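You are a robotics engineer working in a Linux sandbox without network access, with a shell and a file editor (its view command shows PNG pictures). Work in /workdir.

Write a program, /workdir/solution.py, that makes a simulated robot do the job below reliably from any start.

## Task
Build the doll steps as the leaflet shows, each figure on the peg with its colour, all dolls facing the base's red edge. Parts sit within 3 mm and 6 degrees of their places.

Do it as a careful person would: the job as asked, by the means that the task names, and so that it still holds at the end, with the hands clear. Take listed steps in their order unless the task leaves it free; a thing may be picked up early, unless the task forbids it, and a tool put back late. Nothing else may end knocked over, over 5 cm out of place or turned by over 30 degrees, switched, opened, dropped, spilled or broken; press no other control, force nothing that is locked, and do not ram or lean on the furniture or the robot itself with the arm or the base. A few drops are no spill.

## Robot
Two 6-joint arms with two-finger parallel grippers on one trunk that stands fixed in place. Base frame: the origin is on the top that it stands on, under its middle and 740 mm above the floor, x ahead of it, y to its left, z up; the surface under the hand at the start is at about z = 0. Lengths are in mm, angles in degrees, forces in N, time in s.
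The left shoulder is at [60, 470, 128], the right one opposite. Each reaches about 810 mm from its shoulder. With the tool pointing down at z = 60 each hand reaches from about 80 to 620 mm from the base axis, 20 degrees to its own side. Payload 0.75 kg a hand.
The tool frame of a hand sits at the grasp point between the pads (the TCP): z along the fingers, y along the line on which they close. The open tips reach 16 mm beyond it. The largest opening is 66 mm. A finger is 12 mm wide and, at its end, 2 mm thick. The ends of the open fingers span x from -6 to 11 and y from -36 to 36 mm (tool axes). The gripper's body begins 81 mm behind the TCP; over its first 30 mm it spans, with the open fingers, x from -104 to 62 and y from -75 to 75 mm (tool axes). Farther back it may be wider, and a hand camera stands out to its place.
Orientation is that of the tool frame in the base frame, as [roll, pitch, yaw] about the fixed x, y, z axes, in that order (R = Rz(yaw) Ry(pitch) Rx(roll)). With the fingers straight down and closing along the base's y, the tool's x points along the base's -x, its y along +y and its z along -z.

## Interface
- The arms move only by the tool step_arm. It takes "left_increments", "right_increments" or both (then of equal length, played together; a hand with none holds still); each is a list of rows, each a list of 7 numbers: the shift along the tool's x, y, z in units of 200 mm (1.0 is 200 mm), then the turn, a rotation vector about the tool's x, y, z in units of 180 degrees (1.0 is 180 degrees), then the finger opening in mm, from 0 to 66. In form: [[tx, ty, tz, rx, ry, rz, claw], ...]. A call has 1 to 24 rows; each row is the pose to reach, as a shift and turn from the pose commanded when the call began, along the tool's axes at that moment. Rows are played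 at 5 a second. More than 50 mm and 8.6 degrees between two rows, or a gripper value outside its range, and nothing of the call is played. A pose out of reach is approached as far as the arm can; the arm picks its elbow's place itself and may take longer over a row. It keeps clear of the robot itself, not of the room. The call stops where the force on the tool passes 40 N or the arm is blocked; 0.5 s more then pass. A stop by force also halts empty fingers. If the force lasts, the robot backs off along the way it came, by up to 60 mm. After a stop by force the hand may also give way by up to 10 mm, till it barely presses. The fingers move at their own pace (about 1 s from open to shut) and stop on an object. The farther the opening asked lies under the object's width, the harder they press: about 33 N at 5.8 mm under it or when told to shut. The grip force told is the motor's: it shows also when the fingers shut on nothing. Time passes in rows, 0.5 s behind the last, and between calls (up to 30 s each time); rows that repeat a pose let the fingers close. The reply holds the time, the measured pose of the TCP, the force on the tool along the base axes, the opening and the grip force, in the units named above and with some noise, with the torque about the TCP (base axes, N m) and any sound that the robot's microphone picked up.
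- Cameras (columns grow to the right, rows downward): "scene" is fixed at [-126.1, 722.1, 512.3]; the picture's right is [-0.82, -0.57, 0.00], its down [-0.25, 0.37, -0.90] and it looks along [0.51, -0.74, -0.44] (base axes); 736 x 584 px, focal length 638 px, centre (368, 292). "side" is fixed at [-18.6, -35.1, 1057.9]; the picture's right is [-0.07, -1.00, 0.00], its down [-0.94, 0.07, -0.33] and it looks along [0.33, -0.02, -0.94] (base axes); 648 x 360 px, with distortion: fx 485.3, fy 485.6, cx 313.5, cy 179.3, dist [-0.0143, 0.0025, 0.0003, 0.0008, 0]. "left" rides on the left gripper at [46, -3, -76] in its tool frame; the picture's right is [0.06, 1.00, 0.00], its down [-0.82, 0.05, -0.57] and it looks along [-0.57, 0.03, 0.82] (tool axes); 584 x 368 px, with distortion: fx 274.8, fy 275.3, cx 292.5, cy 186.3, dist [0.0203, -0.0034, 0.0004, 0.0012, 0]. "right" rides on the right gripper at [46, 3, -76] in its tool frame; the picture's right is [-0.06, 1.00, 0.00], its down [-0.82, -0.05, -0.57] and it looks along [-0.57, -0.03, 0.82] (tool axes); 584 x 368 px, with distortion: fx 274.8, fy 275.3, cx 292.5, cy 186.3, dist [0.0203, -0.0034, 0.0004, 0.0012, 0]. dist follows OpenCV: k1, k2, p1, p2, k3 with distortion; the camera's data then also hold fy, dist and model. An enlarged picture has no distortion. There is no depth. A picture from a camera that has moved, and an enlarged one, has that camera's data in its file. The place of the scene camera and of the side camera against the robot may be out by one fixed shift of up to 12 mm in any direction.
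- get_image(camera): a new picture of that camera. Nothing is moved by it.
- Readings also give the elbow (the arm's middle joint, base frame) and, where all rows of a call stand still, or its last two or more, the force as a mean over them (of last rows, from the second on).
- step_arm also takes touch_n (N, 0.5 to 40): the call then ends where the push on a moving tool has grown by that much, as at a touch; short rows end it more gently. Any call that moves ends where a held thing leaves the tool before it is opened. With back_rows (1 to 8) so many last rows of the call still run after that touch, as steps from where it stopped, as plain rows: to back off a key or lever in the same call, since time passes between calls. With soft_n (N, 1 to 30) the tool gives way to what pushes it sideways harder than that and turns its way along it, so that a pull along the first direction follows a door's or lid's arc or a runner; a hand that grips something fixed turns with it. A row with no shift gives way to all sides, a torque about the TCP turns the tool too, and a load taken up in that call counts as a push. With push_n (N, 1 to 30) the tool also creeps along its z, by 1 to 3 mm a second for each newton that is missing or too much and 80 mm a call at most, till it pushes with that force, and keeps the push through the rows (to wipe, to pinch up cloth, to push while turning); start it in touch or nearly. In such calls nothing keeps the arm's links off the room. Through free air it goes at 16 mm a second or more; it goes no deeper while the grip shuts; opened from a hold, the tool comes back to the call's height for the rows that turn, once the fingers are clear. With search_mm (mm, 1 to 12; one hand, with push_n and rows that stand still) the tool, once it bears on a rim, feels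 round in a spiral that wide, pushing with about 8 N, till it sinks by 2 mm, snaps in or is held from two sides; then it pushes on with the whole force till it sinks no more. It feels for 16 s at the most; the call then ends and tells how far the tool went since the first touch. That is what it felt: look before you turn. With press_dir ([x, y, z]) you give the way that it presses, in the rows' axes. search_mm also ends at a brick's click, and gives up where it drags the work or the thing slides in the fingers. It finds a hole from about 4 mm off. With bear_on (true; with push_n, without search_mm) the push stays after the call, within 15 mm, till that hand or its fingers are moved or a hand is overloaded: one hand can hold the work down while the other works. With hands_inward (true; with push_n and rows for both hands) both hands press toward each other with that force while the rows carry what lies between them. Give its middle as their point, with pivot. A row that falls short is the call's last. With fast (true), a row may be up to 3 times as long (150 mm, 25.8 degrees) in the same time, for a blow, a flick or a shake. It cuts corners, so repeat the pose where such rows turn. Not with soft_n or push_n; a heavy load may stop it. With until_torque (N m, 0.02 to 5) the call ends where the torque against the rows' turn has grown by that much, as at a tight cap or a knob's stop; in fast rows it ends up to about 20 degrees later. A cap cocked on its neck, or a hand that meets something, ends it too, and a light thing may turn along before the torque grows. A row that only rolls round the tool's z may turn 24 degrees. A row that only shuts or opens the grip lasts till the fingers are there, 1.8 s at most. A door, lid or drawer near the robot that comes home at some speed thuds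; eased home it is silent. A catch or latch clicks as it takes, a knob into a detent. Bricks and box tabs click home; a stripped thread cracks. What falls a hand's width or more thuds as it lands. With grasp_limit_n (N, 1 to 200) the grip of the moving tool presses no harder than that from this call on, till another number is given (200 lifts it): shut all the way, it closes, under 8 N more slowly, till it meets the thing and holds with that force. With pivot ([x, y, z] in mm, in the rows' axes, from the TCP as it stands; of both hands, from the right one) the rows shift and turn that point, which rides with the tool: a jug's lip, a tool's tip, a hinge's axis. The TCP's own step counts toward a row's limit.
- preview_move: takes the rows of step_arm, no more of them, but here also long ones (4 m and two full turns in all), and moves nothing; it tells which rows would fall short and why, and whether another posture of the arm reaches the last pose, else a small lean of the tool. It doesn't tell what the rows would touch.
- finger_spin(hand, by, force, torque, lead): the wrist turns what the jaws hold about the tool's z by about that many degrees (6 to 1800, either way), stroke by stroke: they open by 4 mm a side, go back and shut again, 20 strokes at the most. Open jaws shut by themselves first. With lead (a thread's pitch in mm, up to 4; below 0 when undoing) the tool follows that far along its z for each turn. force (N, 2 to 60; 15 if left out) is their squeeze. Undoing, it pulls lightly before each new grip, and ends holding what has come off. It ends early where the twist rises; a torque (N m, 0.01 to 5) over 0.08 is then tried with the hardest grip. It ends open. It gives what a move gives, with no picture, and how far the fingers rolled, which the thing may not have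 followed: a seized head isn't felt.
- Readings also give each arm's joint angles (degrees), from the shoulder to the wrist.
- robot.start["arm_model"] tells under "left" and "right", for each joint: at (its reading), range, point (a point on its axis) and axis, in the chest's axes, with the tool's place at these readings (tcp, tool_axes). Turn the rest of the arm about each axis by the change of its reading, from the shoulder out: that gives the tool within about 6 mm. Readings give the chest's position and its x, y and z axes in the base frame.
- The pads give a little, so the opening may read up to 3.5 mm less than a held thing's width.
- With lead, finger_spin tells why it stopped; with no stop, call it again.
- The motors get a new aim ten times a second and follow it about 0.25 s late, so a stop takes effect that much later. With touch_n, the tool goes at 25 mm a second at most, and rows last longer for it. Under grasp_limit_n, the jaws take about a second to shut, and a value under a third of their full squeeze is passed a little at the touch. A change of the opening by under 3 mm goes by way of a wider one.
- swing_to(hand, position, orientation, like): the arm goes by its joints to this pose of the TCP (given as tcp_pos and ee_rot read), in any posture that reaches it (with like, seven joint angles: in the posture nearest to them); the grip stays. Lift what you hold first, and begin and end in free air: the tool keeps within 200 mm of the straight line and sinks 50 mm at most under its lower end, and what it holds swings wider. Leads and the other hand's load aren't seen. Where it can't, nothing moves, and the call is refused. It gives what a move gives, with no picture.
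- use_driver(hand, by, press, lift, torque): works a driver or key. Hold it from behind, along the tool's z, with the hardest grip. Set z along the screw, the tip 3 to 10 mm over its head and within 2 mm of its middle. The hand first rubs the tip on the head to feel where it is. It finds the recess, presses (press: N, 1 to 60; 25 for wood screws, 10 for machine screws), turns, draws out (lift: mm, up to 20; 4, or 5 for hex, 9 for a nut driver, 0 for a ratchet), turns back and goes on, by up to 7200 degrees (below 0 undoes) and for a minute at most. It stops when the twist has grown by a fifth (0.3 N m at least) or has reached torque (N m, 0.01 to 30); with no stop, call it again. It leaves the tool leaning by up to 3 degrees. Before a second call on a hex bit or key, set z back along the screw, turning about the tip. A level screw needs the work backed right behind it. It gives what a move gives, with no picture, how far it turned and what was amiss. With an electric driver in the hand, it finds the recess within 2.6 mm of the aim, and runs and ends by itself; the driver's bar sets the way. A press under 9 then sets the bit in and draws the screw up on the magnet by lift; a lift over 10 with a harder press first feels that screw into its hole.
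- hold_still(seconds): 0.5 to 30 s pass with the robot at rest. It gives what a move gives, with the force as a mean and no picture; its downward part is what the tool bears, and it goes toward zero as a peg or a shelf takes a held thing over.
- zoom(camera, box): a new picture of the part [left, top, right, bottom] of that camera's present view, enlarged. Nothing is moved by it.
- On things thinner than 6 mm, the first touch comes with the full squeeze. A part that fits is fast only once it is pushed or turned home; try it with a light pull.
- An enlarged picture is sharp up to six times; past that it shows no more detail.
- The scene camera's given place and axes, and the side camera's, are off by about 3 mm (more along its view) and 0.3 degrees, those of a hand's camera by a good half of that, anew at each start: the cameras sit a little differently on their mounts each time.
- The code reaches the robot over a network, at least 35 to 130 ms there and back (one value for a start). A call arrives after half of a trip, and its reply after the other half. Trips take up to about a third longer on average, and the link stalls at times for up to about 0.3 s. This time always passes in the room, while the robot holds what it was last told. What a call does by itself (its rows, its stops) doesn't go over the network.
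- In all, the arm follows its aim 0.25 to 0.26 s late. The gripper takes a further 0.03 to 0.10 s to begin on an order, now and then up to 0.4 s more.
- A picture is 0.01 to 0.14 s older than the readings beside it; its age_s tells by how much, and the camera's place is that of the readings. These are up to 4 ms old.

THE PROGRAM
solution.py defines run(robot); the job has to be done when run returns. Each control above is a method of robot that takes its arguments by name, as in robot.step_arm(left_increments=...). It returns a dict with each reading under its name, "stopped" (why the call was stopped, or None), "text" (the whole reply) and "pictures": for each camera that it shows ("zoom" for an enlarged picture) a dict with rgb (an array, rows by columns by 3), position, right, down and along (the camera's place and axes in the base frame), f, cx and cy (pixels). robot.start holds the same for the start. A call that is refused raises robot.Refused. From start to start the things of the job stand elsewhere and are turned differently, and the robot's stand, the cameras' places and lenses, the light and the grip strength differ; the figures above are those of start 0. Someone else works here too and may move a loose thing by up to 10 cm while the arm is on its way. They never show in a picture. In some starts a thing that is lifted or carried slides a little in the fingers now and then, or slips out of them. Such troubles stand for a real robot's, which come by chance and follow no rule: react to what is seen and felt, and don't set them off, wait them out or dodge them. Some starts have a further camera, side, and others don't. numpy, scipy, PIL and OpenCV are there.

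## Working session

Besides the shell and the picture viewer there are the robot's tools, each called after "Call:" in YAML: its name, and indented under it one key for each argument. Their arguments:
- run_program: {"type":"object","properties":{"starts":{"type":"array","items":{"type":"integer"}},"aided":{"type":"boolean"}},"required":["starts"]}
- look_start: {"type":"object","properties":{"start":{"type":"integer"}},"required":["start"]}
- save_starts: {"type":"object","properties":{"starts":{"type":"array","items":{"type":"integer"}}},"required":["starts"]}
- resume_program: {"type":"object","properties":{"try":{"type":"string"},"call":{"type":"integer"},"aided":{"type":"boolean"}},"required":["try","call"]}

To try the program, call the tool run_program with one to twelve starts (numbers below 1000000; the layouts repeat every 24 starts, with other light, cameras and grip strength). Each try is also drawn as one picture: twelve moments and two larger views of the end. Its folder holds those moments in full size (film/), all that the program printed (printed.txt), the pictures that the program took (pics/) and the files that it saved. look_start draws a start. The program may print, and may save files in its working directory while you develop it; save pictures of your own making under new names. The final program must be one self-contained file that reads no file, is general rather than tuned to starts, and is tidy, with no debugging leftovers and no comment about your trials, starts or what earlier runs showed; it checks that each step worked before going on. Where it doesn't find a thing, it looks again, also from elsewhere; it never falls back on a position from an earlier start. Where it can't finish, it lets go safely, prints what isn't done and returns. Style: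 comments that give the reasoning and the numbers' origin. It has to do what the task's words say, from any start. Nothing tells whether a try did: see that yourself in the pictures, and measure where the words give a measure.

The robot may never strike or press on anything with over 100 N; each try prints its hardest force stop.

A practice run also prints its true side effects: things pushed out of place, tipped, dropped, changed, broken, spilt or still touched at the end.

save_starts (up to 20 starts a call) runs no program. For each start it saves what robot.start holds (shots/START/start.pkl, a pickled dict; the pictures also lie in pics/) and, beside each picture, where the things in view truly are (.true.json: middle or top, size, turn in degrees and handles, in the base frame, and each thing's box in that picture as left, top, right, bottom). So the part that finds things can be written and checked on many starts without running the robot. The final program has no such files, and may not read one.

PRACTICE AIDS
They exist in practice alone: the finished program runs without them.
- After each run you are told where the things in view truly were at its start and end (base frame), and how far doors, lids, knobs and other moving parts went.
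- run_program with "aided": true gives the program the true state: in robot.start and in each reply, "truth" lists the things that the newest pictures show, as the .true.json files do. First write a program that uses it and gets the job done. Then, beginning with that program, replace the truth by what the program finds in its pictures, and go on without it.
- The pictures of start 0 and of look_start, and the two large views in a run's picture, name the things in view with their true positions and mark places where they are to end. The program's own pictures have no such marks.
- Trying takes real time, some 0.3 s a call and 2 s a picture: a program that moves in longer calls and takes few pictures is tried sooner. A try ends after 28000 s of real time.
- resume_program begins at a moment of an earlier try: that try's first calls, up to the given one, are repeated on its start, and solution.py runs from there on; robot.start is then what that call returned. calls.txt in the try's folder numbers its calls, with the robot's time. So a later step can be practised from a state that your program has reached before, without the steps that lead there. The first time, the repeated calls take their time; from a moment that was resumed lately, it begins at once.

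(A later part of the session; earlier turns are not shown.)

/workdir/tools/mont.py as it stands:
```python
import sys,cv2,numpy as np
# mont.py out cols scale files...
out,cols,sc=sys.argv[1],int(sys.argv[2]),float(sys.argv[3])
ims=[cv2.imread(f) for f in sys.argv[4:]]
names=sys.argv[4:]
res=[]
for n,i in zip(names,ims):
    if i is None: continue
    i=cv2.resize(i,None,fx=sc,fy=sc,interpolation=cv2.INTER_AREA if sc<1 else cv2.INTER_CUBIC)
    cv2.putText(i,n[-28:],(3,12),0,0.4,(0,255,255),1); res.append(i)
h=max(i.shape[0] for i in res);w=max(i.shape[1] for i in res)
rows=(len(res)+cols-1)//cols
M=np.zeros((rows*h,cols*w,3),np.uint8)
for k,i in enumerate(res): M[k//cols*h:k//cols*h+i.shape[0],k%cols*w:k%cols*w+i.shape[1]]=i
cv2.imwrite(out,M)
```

View /workdir/view/a.png

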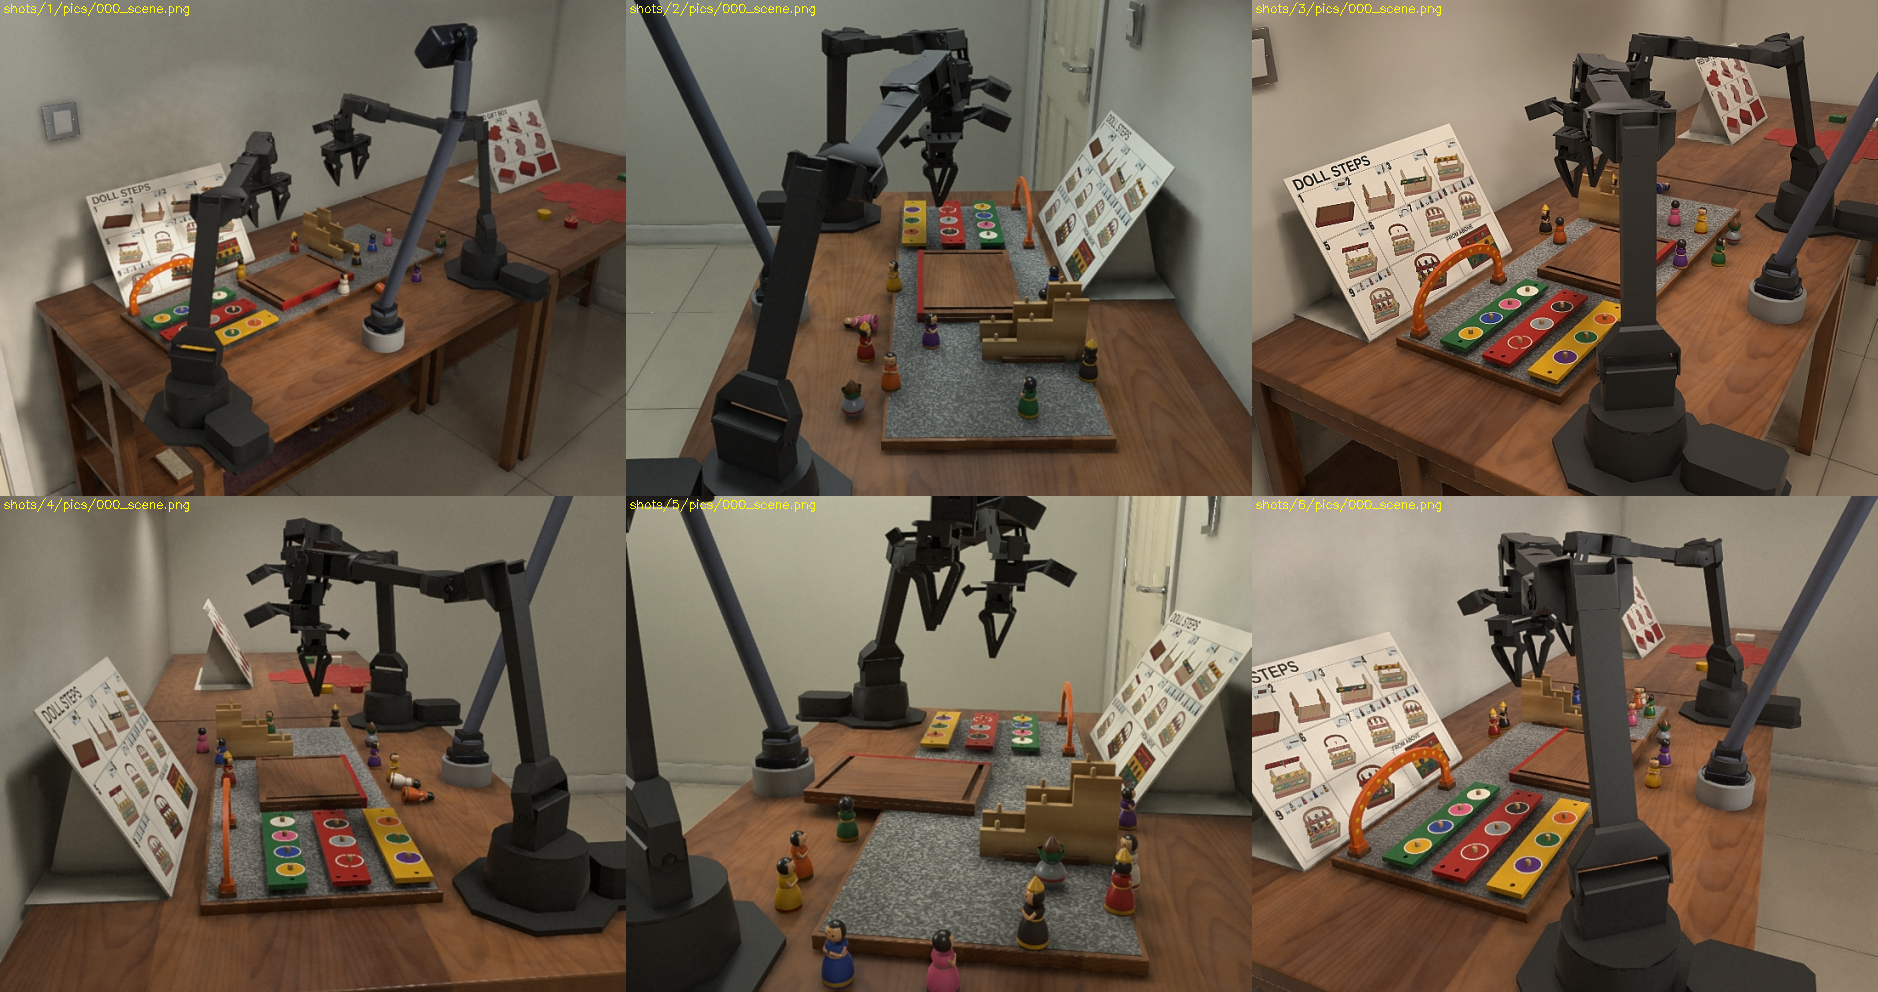

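View /workdir/view/b.png

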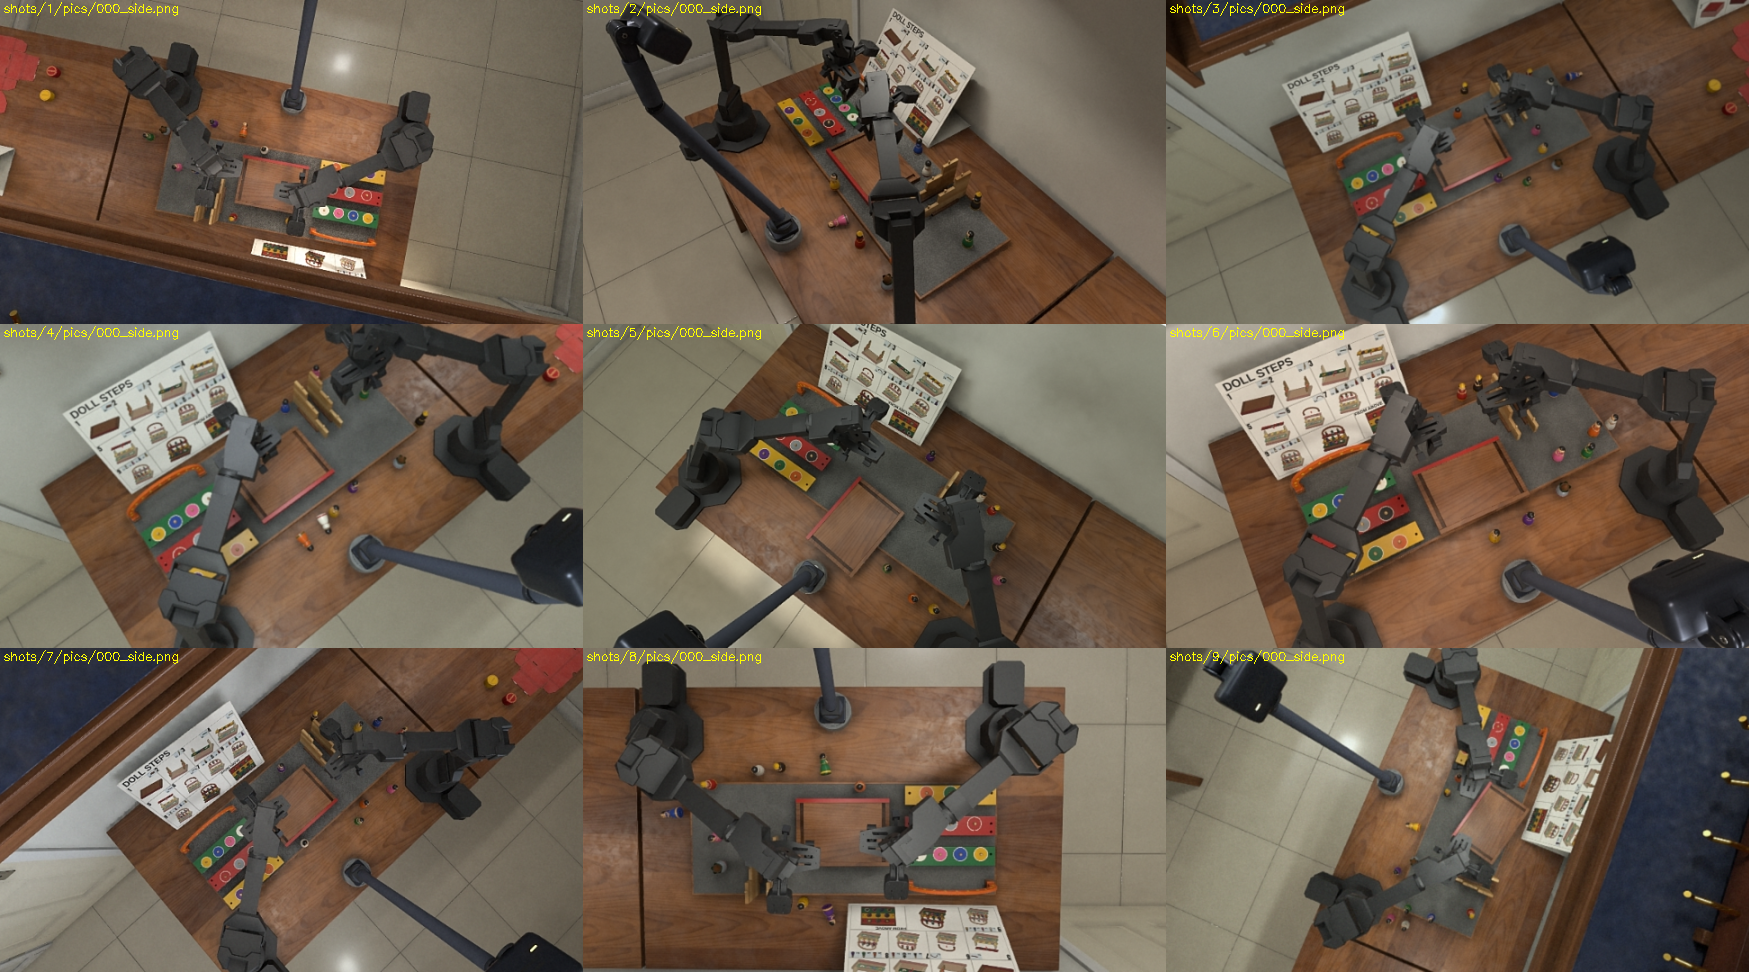

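```bash
cd /workdir; cat > tools/truths2.py <<'E'
import json,glob,sys,pickle
def load(s):
    T={}
    for f in glob.glob(f'shots/{s}/pics/*.true.json'):
        for t in json.load(open(f))['things']:
            T[(t['name'],tuple(t['centre']))]=t
    return T
if __name__=='__main__':
  for s in (sys.argv[1:] or range(24)):
    T=load(s)
    st=pickle.load(open(f'shots/{s}/start.pkl','rb'))
    print('---',s,'side' in st['pictures'],st['pictures']['scene']['position'].round(), st['left_tcp_pos'],st['right_tcp_pos'])
    o=[]
    for k in sorted(T):
        t=T[k]; n=t['name'].replace(' doll','').replace(' tread','T').replace('grooved ','').replace('stepped ','').replace('toy water ','')
        if n in('redT','yellowT'): continue
        o.append('%s(%d,%d,%d|%d%s)'%(n,*t['centre'],t['yaw'],' L%d'%t['tilt'] if t['tilt'] else ''))
    print('  ',' '.join(o))
E
python3 tools/truths2.py $(seq 8 23)
```

```text
--- 8 True [ 64. 867. 381.] [318.0, 152.8, 232.9] [344.1, -78.3, 231.8]
   black(150,-150,35|64) blue(280,-460,12|-162 L98) green(140,-26,12|-68 L98) greenT(395,322,35|-90) base(330,27,28|-90) orange(204,73,48|-83) pink(343,-323,48|124) purple(569,-11,12|78 L98) red(199,-340,53|-173) side(423,-213,78|-90) side(423,-158,78|-90) pot(426,-313,48|-79) white(159,-211,30|5) yellow(532,-88,30|70)
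--- 9 True [-411.  997.  692.] [277.1, 78.2, 275.8] [315.2, -158.3, 233.8]
   black(218,43,53|76) blue(338,-412,48|-117) green(244,-415,48|-78) greenT(395,293,35|-90) base(415,-1,28|-103) orange(237,114,48|-155) pink(198,-476,30|36) purple(153,-305,30|-14) red(468,-341,53|-178) side(421,-242,78|-90) side(421,-187,78|-90) pot(202,-243,48|52) white(259,-479,30|-133) yellow(142,-125,12|129 L98)
--- 10 True [ 102. -914.  381.] [323.4, 140.5, 233.9] [324.1, -140.3, 273.2]
   black(334,-288,53|-74) blue(279,-90,48|-77) green(405,-89,48|-96) greenT(385,334,35|-89) base(341,49,28|6) orange(562,-31,12|-107 L98) pink(236,-462,30|-159) purple(342,-106,48|149) red(551,-260,35|-75) side(419,-145,78|-89) side(420,-200,78|-89) pot(380,-387,48|-117) white(140,49,30|-105) yellow(439,-322,48|-140)
--- 11 True [ 172. -922.  344.] [307.4, 173.6, 263.3] [331.1, -121.0, 232.9]
   black(154,-281,35|-30) blue(430,-346,48|-67) green(489,-256,48|24) greenT(395,343,35|-90) base(329,48,28|-90) orange(207,32,48|-2) pink(295,-276,48|133) purple(147,29,30|78) red(241,-149,53|118) side(421,-192,78|-90) side(421,-137,78|-90) pot(308,-414,30|-60) white(171,-206,30|-95) yellow(551,-81,30|125)
--- 12 True [-188.  685.  522.] [338.8, 96.8, 232.9] [313.2, -162.1, 260.7]
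   black(435,-56,53|162) blue(475,-138,48|132) green(353,-445,48|-12) greenT(383,278,35|-89) base(270,-20,28|90) orange(455,-386,48|105) pink(203,-444,48|121) purple(571,-346,12|88 L98) red(547,-107,35|-75) side(416,-256,78|-89) side(416,-201,78|-89) pot(527,-302,30|-88) white(304,-337,48|179) yellow(404,-111,48|149)
--- 13 True [-109. 1109.  437.] [288.7, 6.2, 235.6] [310.1, -280.6, 320.5]
   black(148,-350,35|32) blue(329,-552,12|163 L98) green(219,-387,48|130) greenT(395,243,35|-90) base(347,-62,28|89) orange(366,-389,48|-158) pink(478,-413,48|-160) purple(278,-518,30|86) red(191,-138,53|24) side(421,-292,78|-90) side(421,-237,78|-90) pot(156,-78,30|-147) white(163,-281,30|13) yellow(546,-273,30|-64)
--- 14 True [382. 880. 405.] [331.5, 120.1, 232.4] [325.2, -136.5, 232.7]
   black(249,-269,53|125) blue(330,-453,30|-103) green(431,-418,48|-86) greenT(395,293,35|-90) base(329,-2,28|-90) orange(135,-317,30|-146) pink(530,-286,30|74) purple(153,-10,30|-69) red(553,-68,35|-140) side(421,-242,78|-90) side(421,-187,78|-90) pot(164,-88,30|29) white(145,-142,30|-10) yellow(233,-438,25|-172 L66)
--- 15 True [-440.  908.  652.] [284.8, 45.1, 274.9] [329.1, -256.6, 261.0]
   black(495,-385,53|51) blue(531,-110,30|83) green(462,-305,48|-60) greenT(395,293,35|-90) base(329,-2,28|-90) orange(471,-43,48|119) pink(272,-308,48|21) purple(371,-381,48|-36) red(196,-81,53|-121) side(421,-242,78|-90) side(421,-187,78|-90) pot(150,-140,30|-122) white(476,-115,48|-18) yellow(406,-485,12|-163 L98)
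--- 16 True [576. 829. 368.] [344.0, 76.8, 231.7] [302.6, -182.2, 287.8]
   black(306,-430,53|-8) blue(366,-301,48|-136) green(131,-330,30|-38) greenT(416,274,35|-92) base(342,-19,28|-92) orange(166,64,30|174) pink(560,-331,12|-58 L98) purple(228,-177,48|105) red(226,-257,53|-160) side(428,-261,78|-92) side(429,-206,78|-92) pot(168,-355,13|147 L104) white(482,-77,48|156) yellow(162,-168,30|-4)
--- 17 True [-284.  668.  473.] [323.3, 140.8, 256.2] [312.5, -166.1, 287.7]
   black(354,-299,53|-140) blue(360,-443,12|-171 L98) green(161,-190,30|116) greenT(399,336,35|-90) base(335,40,28|-90) orange(321,-413,30|136) pink(480,-322,48|-106) purple(472,-253,48|38) red(156,-439,51|106) side(428,-144,78|-90) side(429,-199,78|-90) pot(201,-15,48|136) white(162,47,30|137) yellow(513,54,48|10)
--- 18 True [186. 825. 516.] [339.6, 95.2, 233.0] [317.5, -153.4, 270.7]
   black(323,-312,53|4) blue(298,-180,48|1) green(151,-167,30|165) greenT(414,273,35|-90) base(320,-12,28|180) orange(283,-520,30|-130) pink(230,-266,48|13) purple(249,-206,48|20) red(314,-255,53|140) side(438,-262,78|-90) side(438,-207,78|-90) pot(363,-158,48|21) white(254,-326,48|-125) yellow(216,-468,12|-100 L98)
--- 19 True [ 391. -885.  374.] [337.3, 101.3, 232.8] [327.1, -130.9, 233.4]
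   black(161,-150,35|-131) blue(473,-325,48|-40) green(301,-187,48|73) greenT(395,293,35|-90) base(257,20,28|-16) orange(383,-388,48|-127) pink(538,-255,30|23) purple(145,-325,30|85) red(156,-252,35|59) side(421,-242,78|-90) side(421,-187,78|-90) pot(410,-142,48|-178) white(217,-200,48|-148) yellow(298,-383,48|32)
--- 20 True [-280. 1138.  596.] [285.4, 40.1, 273.2] [338.0, -288.9, 234.6]
   black(155,-364,35|-84) blue(374,-307,48|26) green(289,-360,48|98) greenT(398,286,35|-89) base(270,-6,28|168) orange(451,-130,48|59) pink(385,-434,48|126) purple(143,-286,30|-128) red(137,-424,50|-28) side(430,-249,78|-89) side(430,-194,78|-89) pot(222,-374,48|41) white(510,-100,48|-99) yellow(149,-240,12|-80 L99)
--- 21 True [-804. 1047.  861.] [347.2, 59.9, 232.7] [358.9, -212.2, 234.2]
   black(432,-278,53|40) blue(505,-20,48|9) green(200,-439,30|-102) greenT(403,302,35|-91) base(257,-27,28|-177) orange(127,-295,12|56 L98) pink(368,-416,48|-54) purple(425,-401,48|-175) red(561,-152,35|-153) side(417,-233,78|-91) side(418,-178,78|-91) pot(337,-326,48|1) white(168,-336,21|135 L75) yellow(300,-210,48|89)
--- 22 True [-573.  873.  696.] [328.7, 128.2, 256.4] [334.7, -111.2, 232.2]
   black(155,-179,35|107) blue(483,-291,48|-123) green(143,-370,30|138) greenT(402,308,35|-91) base(334,13,28|-91) orange(495,-372,48|19) pink(341,-438,30|-116) purple(174,-41,30|169) red(265,-368,53|-159) side(424,-228,78|-91) side(424,-173,78|-91) pot(119,-244,13|-82 L104) white(311,-292,48|-156) yellow(465,-130,48|48)
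--- 23 True [ 372. -887.  546.] [269.0, 105.0, 287.9] [269.5, -103.1, 282.4]
   black(389,-282,53|53) blue(222,-308,48|62) green(225,-466,30|17) greenT(392,299,35|-89) base(255,33,28|-164) orange(283,-147,48|78) pink(131,-134,30|-151) purple(530,-90,30|114) red(462,-36,53|8) side(426,-180,78|-89) side(427,-235,78|-89) pot(443,-371,48|-159) white(575,-271,12|-103 L98) yellow(180,-360,30|104)
```

Call:
look_start:
  start: 5

```text
time: 0.0
left_tcp_pos: [345.4, 68.9, 232.8]
left_ee_rot: [179.3, -0.7, 179.7]
left_contact_force: [-0.4, 0.1, 0.6]
left_wrist_torque: [-0.01, 0.0, 0.01]
left_grip_width: 66.0
left_grasp_force: 0.0
left_joint angles: [54.5, 31.2, 0.0, 43.5, 0.1, 106.2, 54.2]
left_elbow: [179.9, 301.9, 353.9]
right_tcp_pos: [284.5, -209.9, 305.5]
right_ee_rot: [-179.4, -0.5, -179.8]
right_contact_force: [0.1, -0.6, -0.2]
right_wrist_torque: [-0.02, -0.01, -0.02]
right_grip_width: 66.0
right_grasp_force: 0.0
right_joint angles: [49.2, -0.6, 0.0, 75.8, 0.0, 105.6, 48.9]
right_elbow: [97.0, -427.1, 428.9]
chest position: [0.1, 0.1, 127.9]
chest axes: [[1.0, 0.0, 0.0], [0.0, 1.0, 0.0], [0.0, 0.0, 1.0]]
pictures: runs/003_start5/pics/000_scene.png, runs/003_start5/pics/000_right.png, runs/003_start5/pics/000_left.png, runs/003_start5/pics/000_side.png
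```

View /workdir/runs/003_start5/pics/000_scene.png

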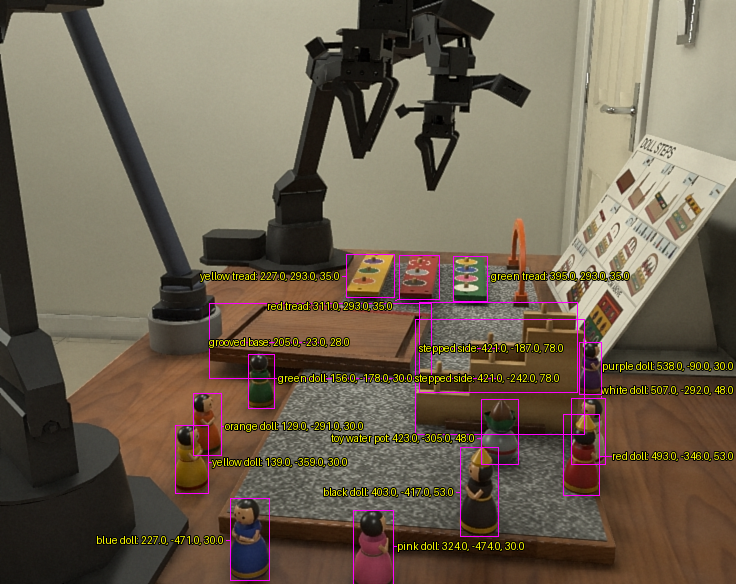

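```bash
cd /workdir; python3 tools/mont.py view/a.png 3 0.85 shots/{9,10,12,13,14,17}/pics/000_scene.png; python3 tools/mont.py view/b.png 3 0.85 shots/{18,19,20,21,22,23}/pics/000_scene.png
```

```text
(no output)
```

View /workdir/view/a.png

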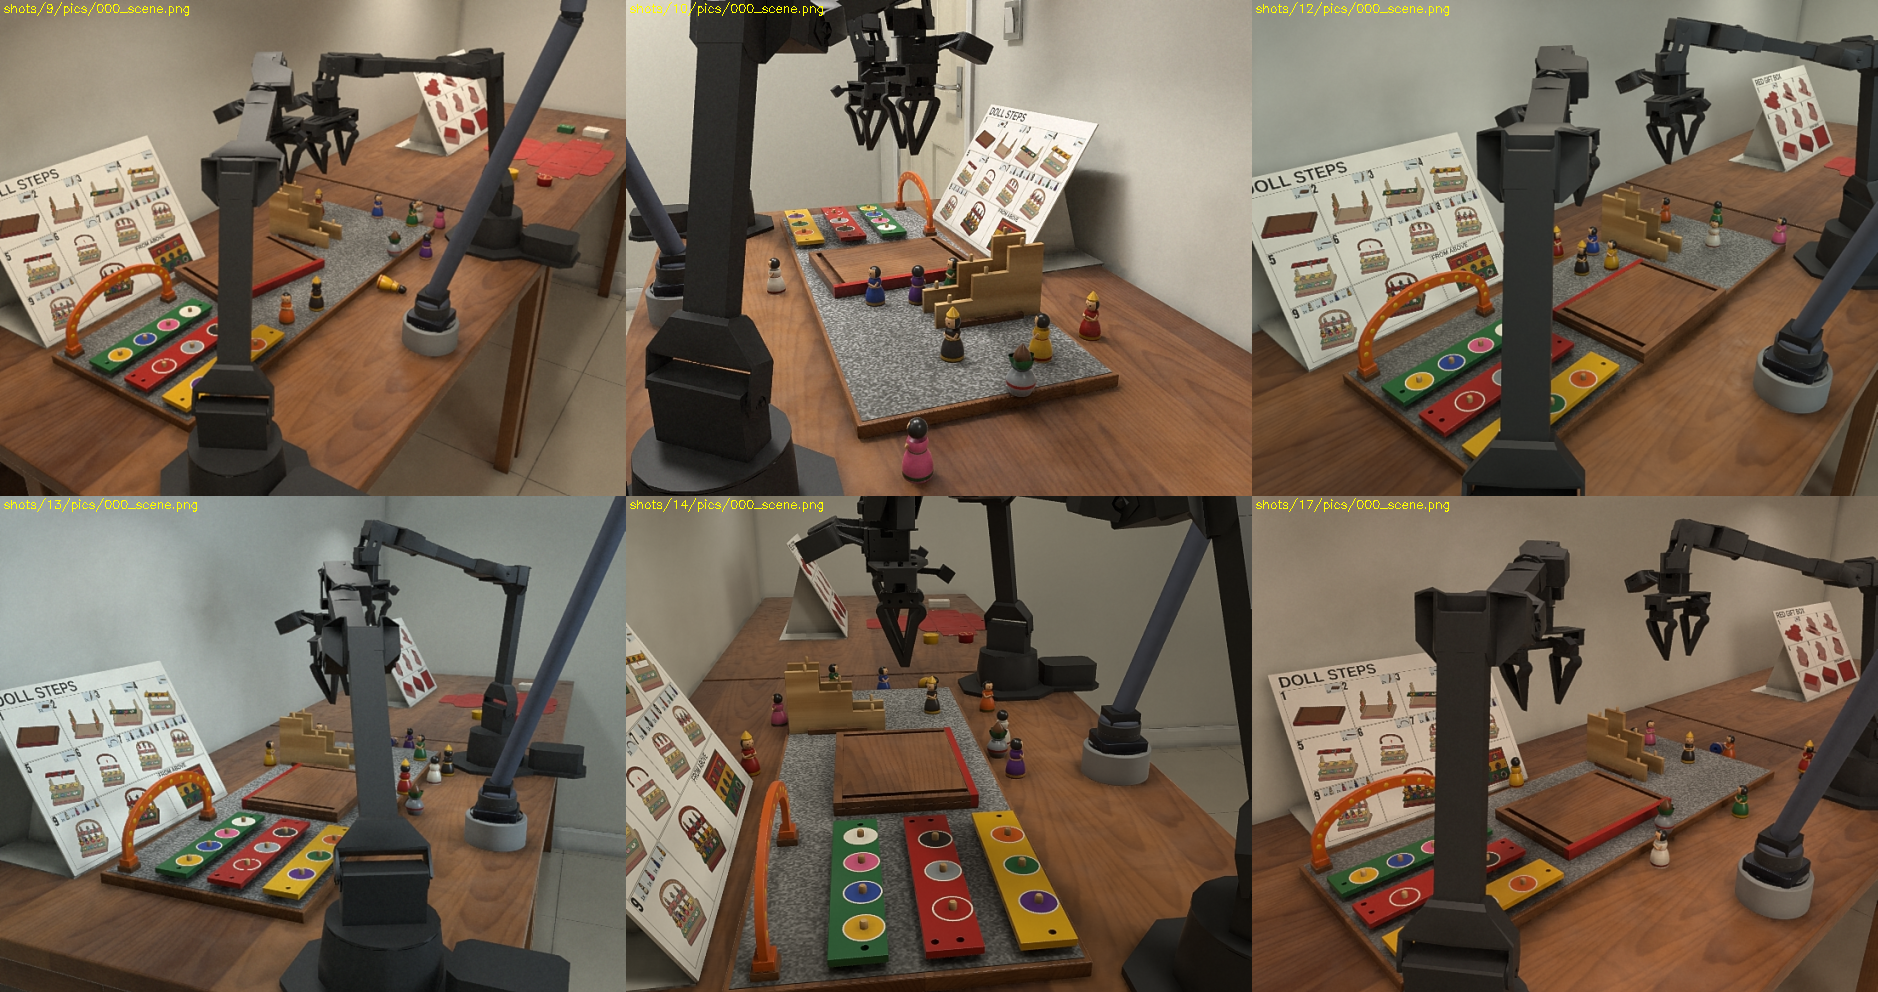

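View /workdir/view/b.png

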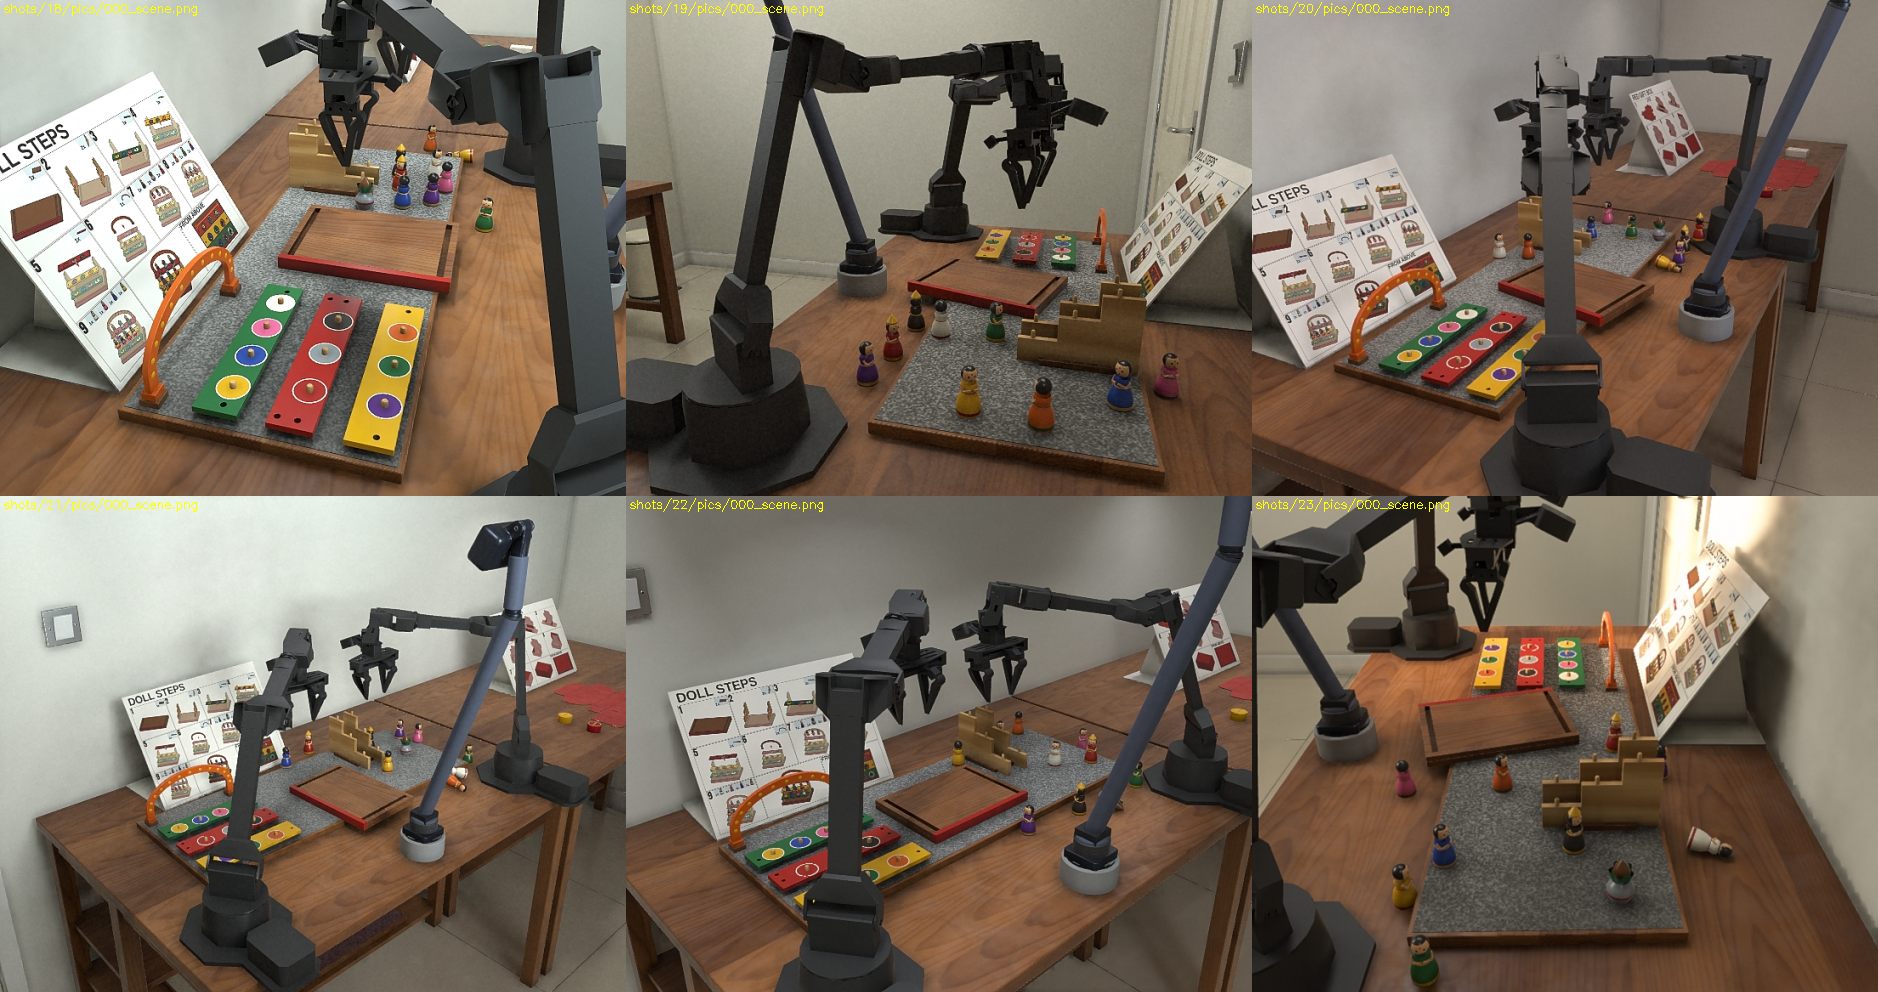

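```bash
cd /workdir; cat > solution.py <<'E'
import os,sys,time
def run(robot):
    print(os.getcwd(), os.listdir('.'), sys.version)
    print([a for a in dir(robot) if not a.startswith('_')])
    print(robot.start.get('truth'))
    for box in ([0,70,300,470],[0,130,130,300],[70,90,220,240],[40,250,180,400],[130,170,290,330],[80,330,200,460],[310,130,460,250],[160,280,290,480],[200,320,520,560],[310,220,560,360],[400,140,600,290]):
        r=robot.zoom(camera='scene',box=box)
        print({k:(v if k!='rgb' else v.shape) for k,v in r['pictures']['zoom'].items()})
    print(r['text']); print(r.keys())
E
```

```text
(no output)
```

Call:
run_program:
  starts: [18]
  aided: true

```text
start 18: the program ran to its end; ended at 1 s after 11 calls; force stops 0; side effects: none; picture: runs/004_start18/film.png
truly, at the start (base frame, mm): grooved base middle [320.0, -12.0, 28.0], turned 180.0 degrees; stepped side middle [438.0, -207.0, 78.0], turned -90.0 degrees; stepped side middle [438.0, -262.0, 78.0], turned -90.0 degrees; green tread middle [414.0, 273.0, 35.0], turned -90.0 degrees; yellow doll middle [216.0, -468.0, 12.0], turned -100.0 degrees; blue doll middle [298.0, -180.0, 48.0], turned 1.0 degrees; pink doll middle [230.0, -266.0, 48.0], turned 13.0 degrees; white doll middle [254.0, -326.0, 48.0], turned -125.0 degrees; yellow tread middle [246.0, 274.0, 35.0], turned -90.0 degrees; purple doll middle [249.0, -206.0, 48.0], turned 20.0 degrees; green doll middle [151.0, -167.0, 30.0], turned 165.0 degrees; orange doll middle [283.0, -520.0, 30.0], turned -130.0 degrees; red tread middle [330.0, 273.0, 35.0], turned -90.0 degrees; red doll middle [314.0, -255.0, 53.0], turned 140.0 degrees; toy water pot middle [363.0, -158.0, 48.0], turned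 21.0 degrees; black doll middle [323.0, -312.0, 53.0], turned 4.0 degrees
truly, at the end (base frame, mm): grooved base middle [320.0, -12.0, 28.0], turned 180.0 degrees; stepped side middle [438.0, -207.0, 78.0], turned -90.0 degrees; stepped side middle [438.0, -262.0, 78.0], turned -90.0 degrees; green tread middle [414.0, 273.0, 35.0], turned -90.0 degrees; yellow doll middle [216.0, -468.0, 12.0], turned -100.0 degrees; blue doll middle [298.0, -180.0, 48.0], turned 1.0 degrees; pink doll middle [230.0, -266.0, 48.0], turned 13.0 degrees; white doll middle [254.0, -326.0, 48.0], turned -125.0 degrees; yellow tread middle [246.0, 274.0, 35.0], turned -90.0 degrees; purple doll middle [249.0, -206.0, 48.0], turned 20.0 degrees; green doll middle [151.0, -167.0, 30.0], turned 165.0 degrees; orange doll middle [283.0, -520.0, 30.0], turned -130.0 degrees; red tread middle [330.0, 273.0, 35.0], turned -90.0 degrees; red doll middle [314.0, -255.0, 53.0], turned 140.0 degrees; toy water pot middle [363.0, -158.0, 48.0], turned 21.0 degrees; black doll middle [323.0, -312.0, 53.0], turned 4.0 degrees
x': 1264.2, 'cy': 556.5, 'age_s': 0.069, 'rgb': (584, 736, 3)}
{'position': array([185.6, 824.8, 515.5]), 'right': array([-0.9624, -0.2717,  0.    ]), 'down': array([-0.1366,  0.4837, -0.8645]), 'along': array([ 0.2349, -0.832 , -0.5026]), 'f': 2823.4, 'cx': 1236.2, 'cy': 786.5, 'age_s': 0.096, 'rgb': (584, 736, 3)}
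{'position': array([185.6, 824.8, 515.5]), 'right': array([-0.9624, -0.2717,  0.    ]), 'down': array([-0.1366,  0.4837, -0.8645]), 'along': array([ 0.2349, -0.832 , -0.5026]), 'f': 2823.4, 'cx': 1372.5, 'cy': 163.5, 'age_s': 0.066, 'rgb': (584, 736, 3)}
{'position': array([185.6, 824.8, 515.5]), 'right': array([-0.9624, -0.2717,  0.    ]), 'down': array([-0.1366,  0.4837, -0.8645]), 'along': array([ 0.2349, -0.832 , -0.5026]), 'f': 2647.0, 'cx': 944.7, 'cy': 445.3, 'age_s': 0.079, 'rgb': (584, 736, 3)}
{'position': array([185.6, 824.8, 515.5]), 'right': array([-0.9624, -0.2717,  0.    ]), 'down': array([-0.1366,  0.4837, -0.8645]), 'along': array([ 0.2349, -0.832 , -0.5026]), 'f': 3257.8, 'cx': 1392.2, 'cy': -170.7, 'age_s': 0.092, 'rgb': (584, 736, 3)}
{'position': array([185.6, 824.8, 515.5]), 'right': array([-0.9624, -0.2717,  0.    ]), 'down': array([-0.1366,  0.4837, -0.8645]), 'along': array([ 0.2349, -0.832 , -0.5026]), 'f': 3529.3, 'cx': 285.3, 'cy': 788.4, 'age_s': 0.095, 'rgb': (584, 736, 3)}
{'position': array([185.6, 824.8, 515.5]), 'right': array([-0.9624, -0.2717,  0.    ]), 'down': array([-0.1366,  0.4837, -0.8645]), 'along': array([ 0.2349, -0.832 , -0.5026]), 'f': 2117.6, 'cx': 785.6, 'cy': 35.0, 'age_s': 0.098, 'rgb': (584, 736, 3)}
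{'position': array([185.6, 824.8, 515.5]), 'right': array([-0.9624, -0.2717,  0.    ]), 'down': array([-0.1366,  0.4837, -0.8645]), 'along': array([ 0.2349, -0.832 , -0.5026]), 'f': 1668.0, 'cx': 386.4, 'cy': -48.4, 'age_s': 0.078, 'rgb': (584, 736, 3)}
{'position': array([185.6, 824.8, 515.5]), 'right': array([-0.9624, -0.2717,  0.    ]), 'down': array([-0.1366,  0.4837, -0.8645]), 'along': array([ 0.2349, -0.832 , -0.5026]), 'f': 2135.0, 'cx': 170.8, 'cy': 297.9, 'age_s': 0.091, 'rgb': (584, 736, 3)}
{'position': array([185.6, 824.8, 515.5]), 'right': array([-0.9624, -0.2717,  0.    ]), 'down': array([-0.1366,  0.4837, -0.8645]), 'along': array([ 0.2349, -0.832 , -0.5026]), 'f': 2668.7, 'cx': -117.8, 'cy': 575.4, 'age_s': 0.094, 'rgb': (584, 736, 3)}
3.68 times; it has an f, cx and cy of its own
dict_keys(['stopped', 'text', '3.68 times; it has an f, cx and cy of its own', 'truth', 'pictures'])
```

```bash
cd /workdir; ls -R runs/004_start18; head -c 1500 runs/004_start18/printed.txt; cat runs/004_start18/calls.txt | head -5; python3 tools/mont.py view/a.png 3 0.9 runs/004_start18/pics/00[1-6]_zoom.png;  python3 tools/mont.py view/b.png 3 0.9 runs/004_start18/pics/00[7-9]_zoom.png runs/004_start18/pics/01?_zoom.png
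```

```text
runs/004_start18:
calls.txt
film
film.png
pics
printed.txt
solution.py

runs/004_start18/film:
00_0s.png
01_0s.png
02_0s.png
03_0s.png
04_0s.png
05_0s.png
06_1s.png
07_1s.png
08_1s.png
09_1s.png
10_1s.png
11_1s.png

runs/004_start18/pics:
000_left.json
000_left.png
000_right.json
000_right.png
000_scene.json
000_scene.png
000_side.json
000_side.png
001_zoom.json
001_zoom.png
002_zoom.json
002_zoom.png
003_zoom.json
003_zoom.png
004_zoom.json
004_zoom.png
005_zoom.json
005_zoom.png
006_zoom.json
006_zoom.png
007_zoom.json
007_zoom.png
008_zoom.json
008_zoom.png
009_zoom.json
009_zoom.png
010_zoom.json
010_zoom.png
011_zoom.json
011_zoom.png
/workdir/runs/004_start18 ['.link', 'solution.py', 'printed.txt', 'pics'] 3.13.15 (main, Aug  5 2026, 12:25:43) [GCC 15.3.0]
['Refused', 'start']
[{'name': 'grooved base', 'centre': [320.0, -12.0, 28.0], 'size': [256.0, 186.0, 20.0], 'yaw': 180.0, 'tilt': 0, 'foot_top_z': [18.0, 38.0]}, {'name': 'stepped side', 'centre': [438.0, -207.0, 78.0], 'size': [9.0, 162.0, 119.0], 'yaw': -90.0, 'tilt': 0, 'foot_top_z': [18.0, 137.0]}, {'name': 'stepped side', 'centre': [438.0, -262.0, 78.0], 'size': [9.0, 162.0, 119.0], 'yaw': -90.0, 'tilt': 0, 'foot_top_z': [18.0, 137.0]}, {'name': 'green tread', 'centre': [414.0, 273.0, 35.0], 'size': [248.0, 52.0, 16.0], 'yaw': -90.0, 'tilt': 0, 'foot_top_z': [27.0, 43.0]}, {'name': 'yellow doll', 'centre': [216.0, -468.0, 12.0], 'size': [30.0, 30.0, 59.0], 'yaw': -100.0, 'tilt': 98, 'foot_top_z': [-13.0, 37.0]}, {'name': 'blue doll', 'centre': [298.0, -180.0, 48.0], 'size': [30.0, 30.0, 59.0], 'yaw': 1.0, 'tilt': 0, 'foot_top_z': [18.0, 78.0]}, {'name': 'pink doll', 'centre': [230.0, -266.0, 48.0], 'size': [30.0, 30.0, 59.0], 'yaw': 13.0, 'tilt': 0, 'foot_top_z': [18.0, 78.0]}, {'name': 'white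 doll', 'centre': [254.0, -326.0, 48.0], 'size': [30.0, 30.0, 59.0], 'yaw': -125.0, 'tilt': 0, 'foot_top_z': [18.0, 78.0]}, {'name': 'yellow tread', 'centre': [246.0, 274.0, 35.0], 'size': [248.0, 52.0, 16.0], 'yaw': -90.0, 'tilt': 0, 'foot_top_z': [27.0, 43.0]}, {'name': 'purple doll', 'centre': [249.0, -206.0, 48.0], 'size': [30.0, 30.0, 59.0], 'yaw': 20.0,1 0.1 s zoom
2 0.1 s zoom
3 0.2 s zoom
4 0.3 s zoom
5 0.4 s zoom
```

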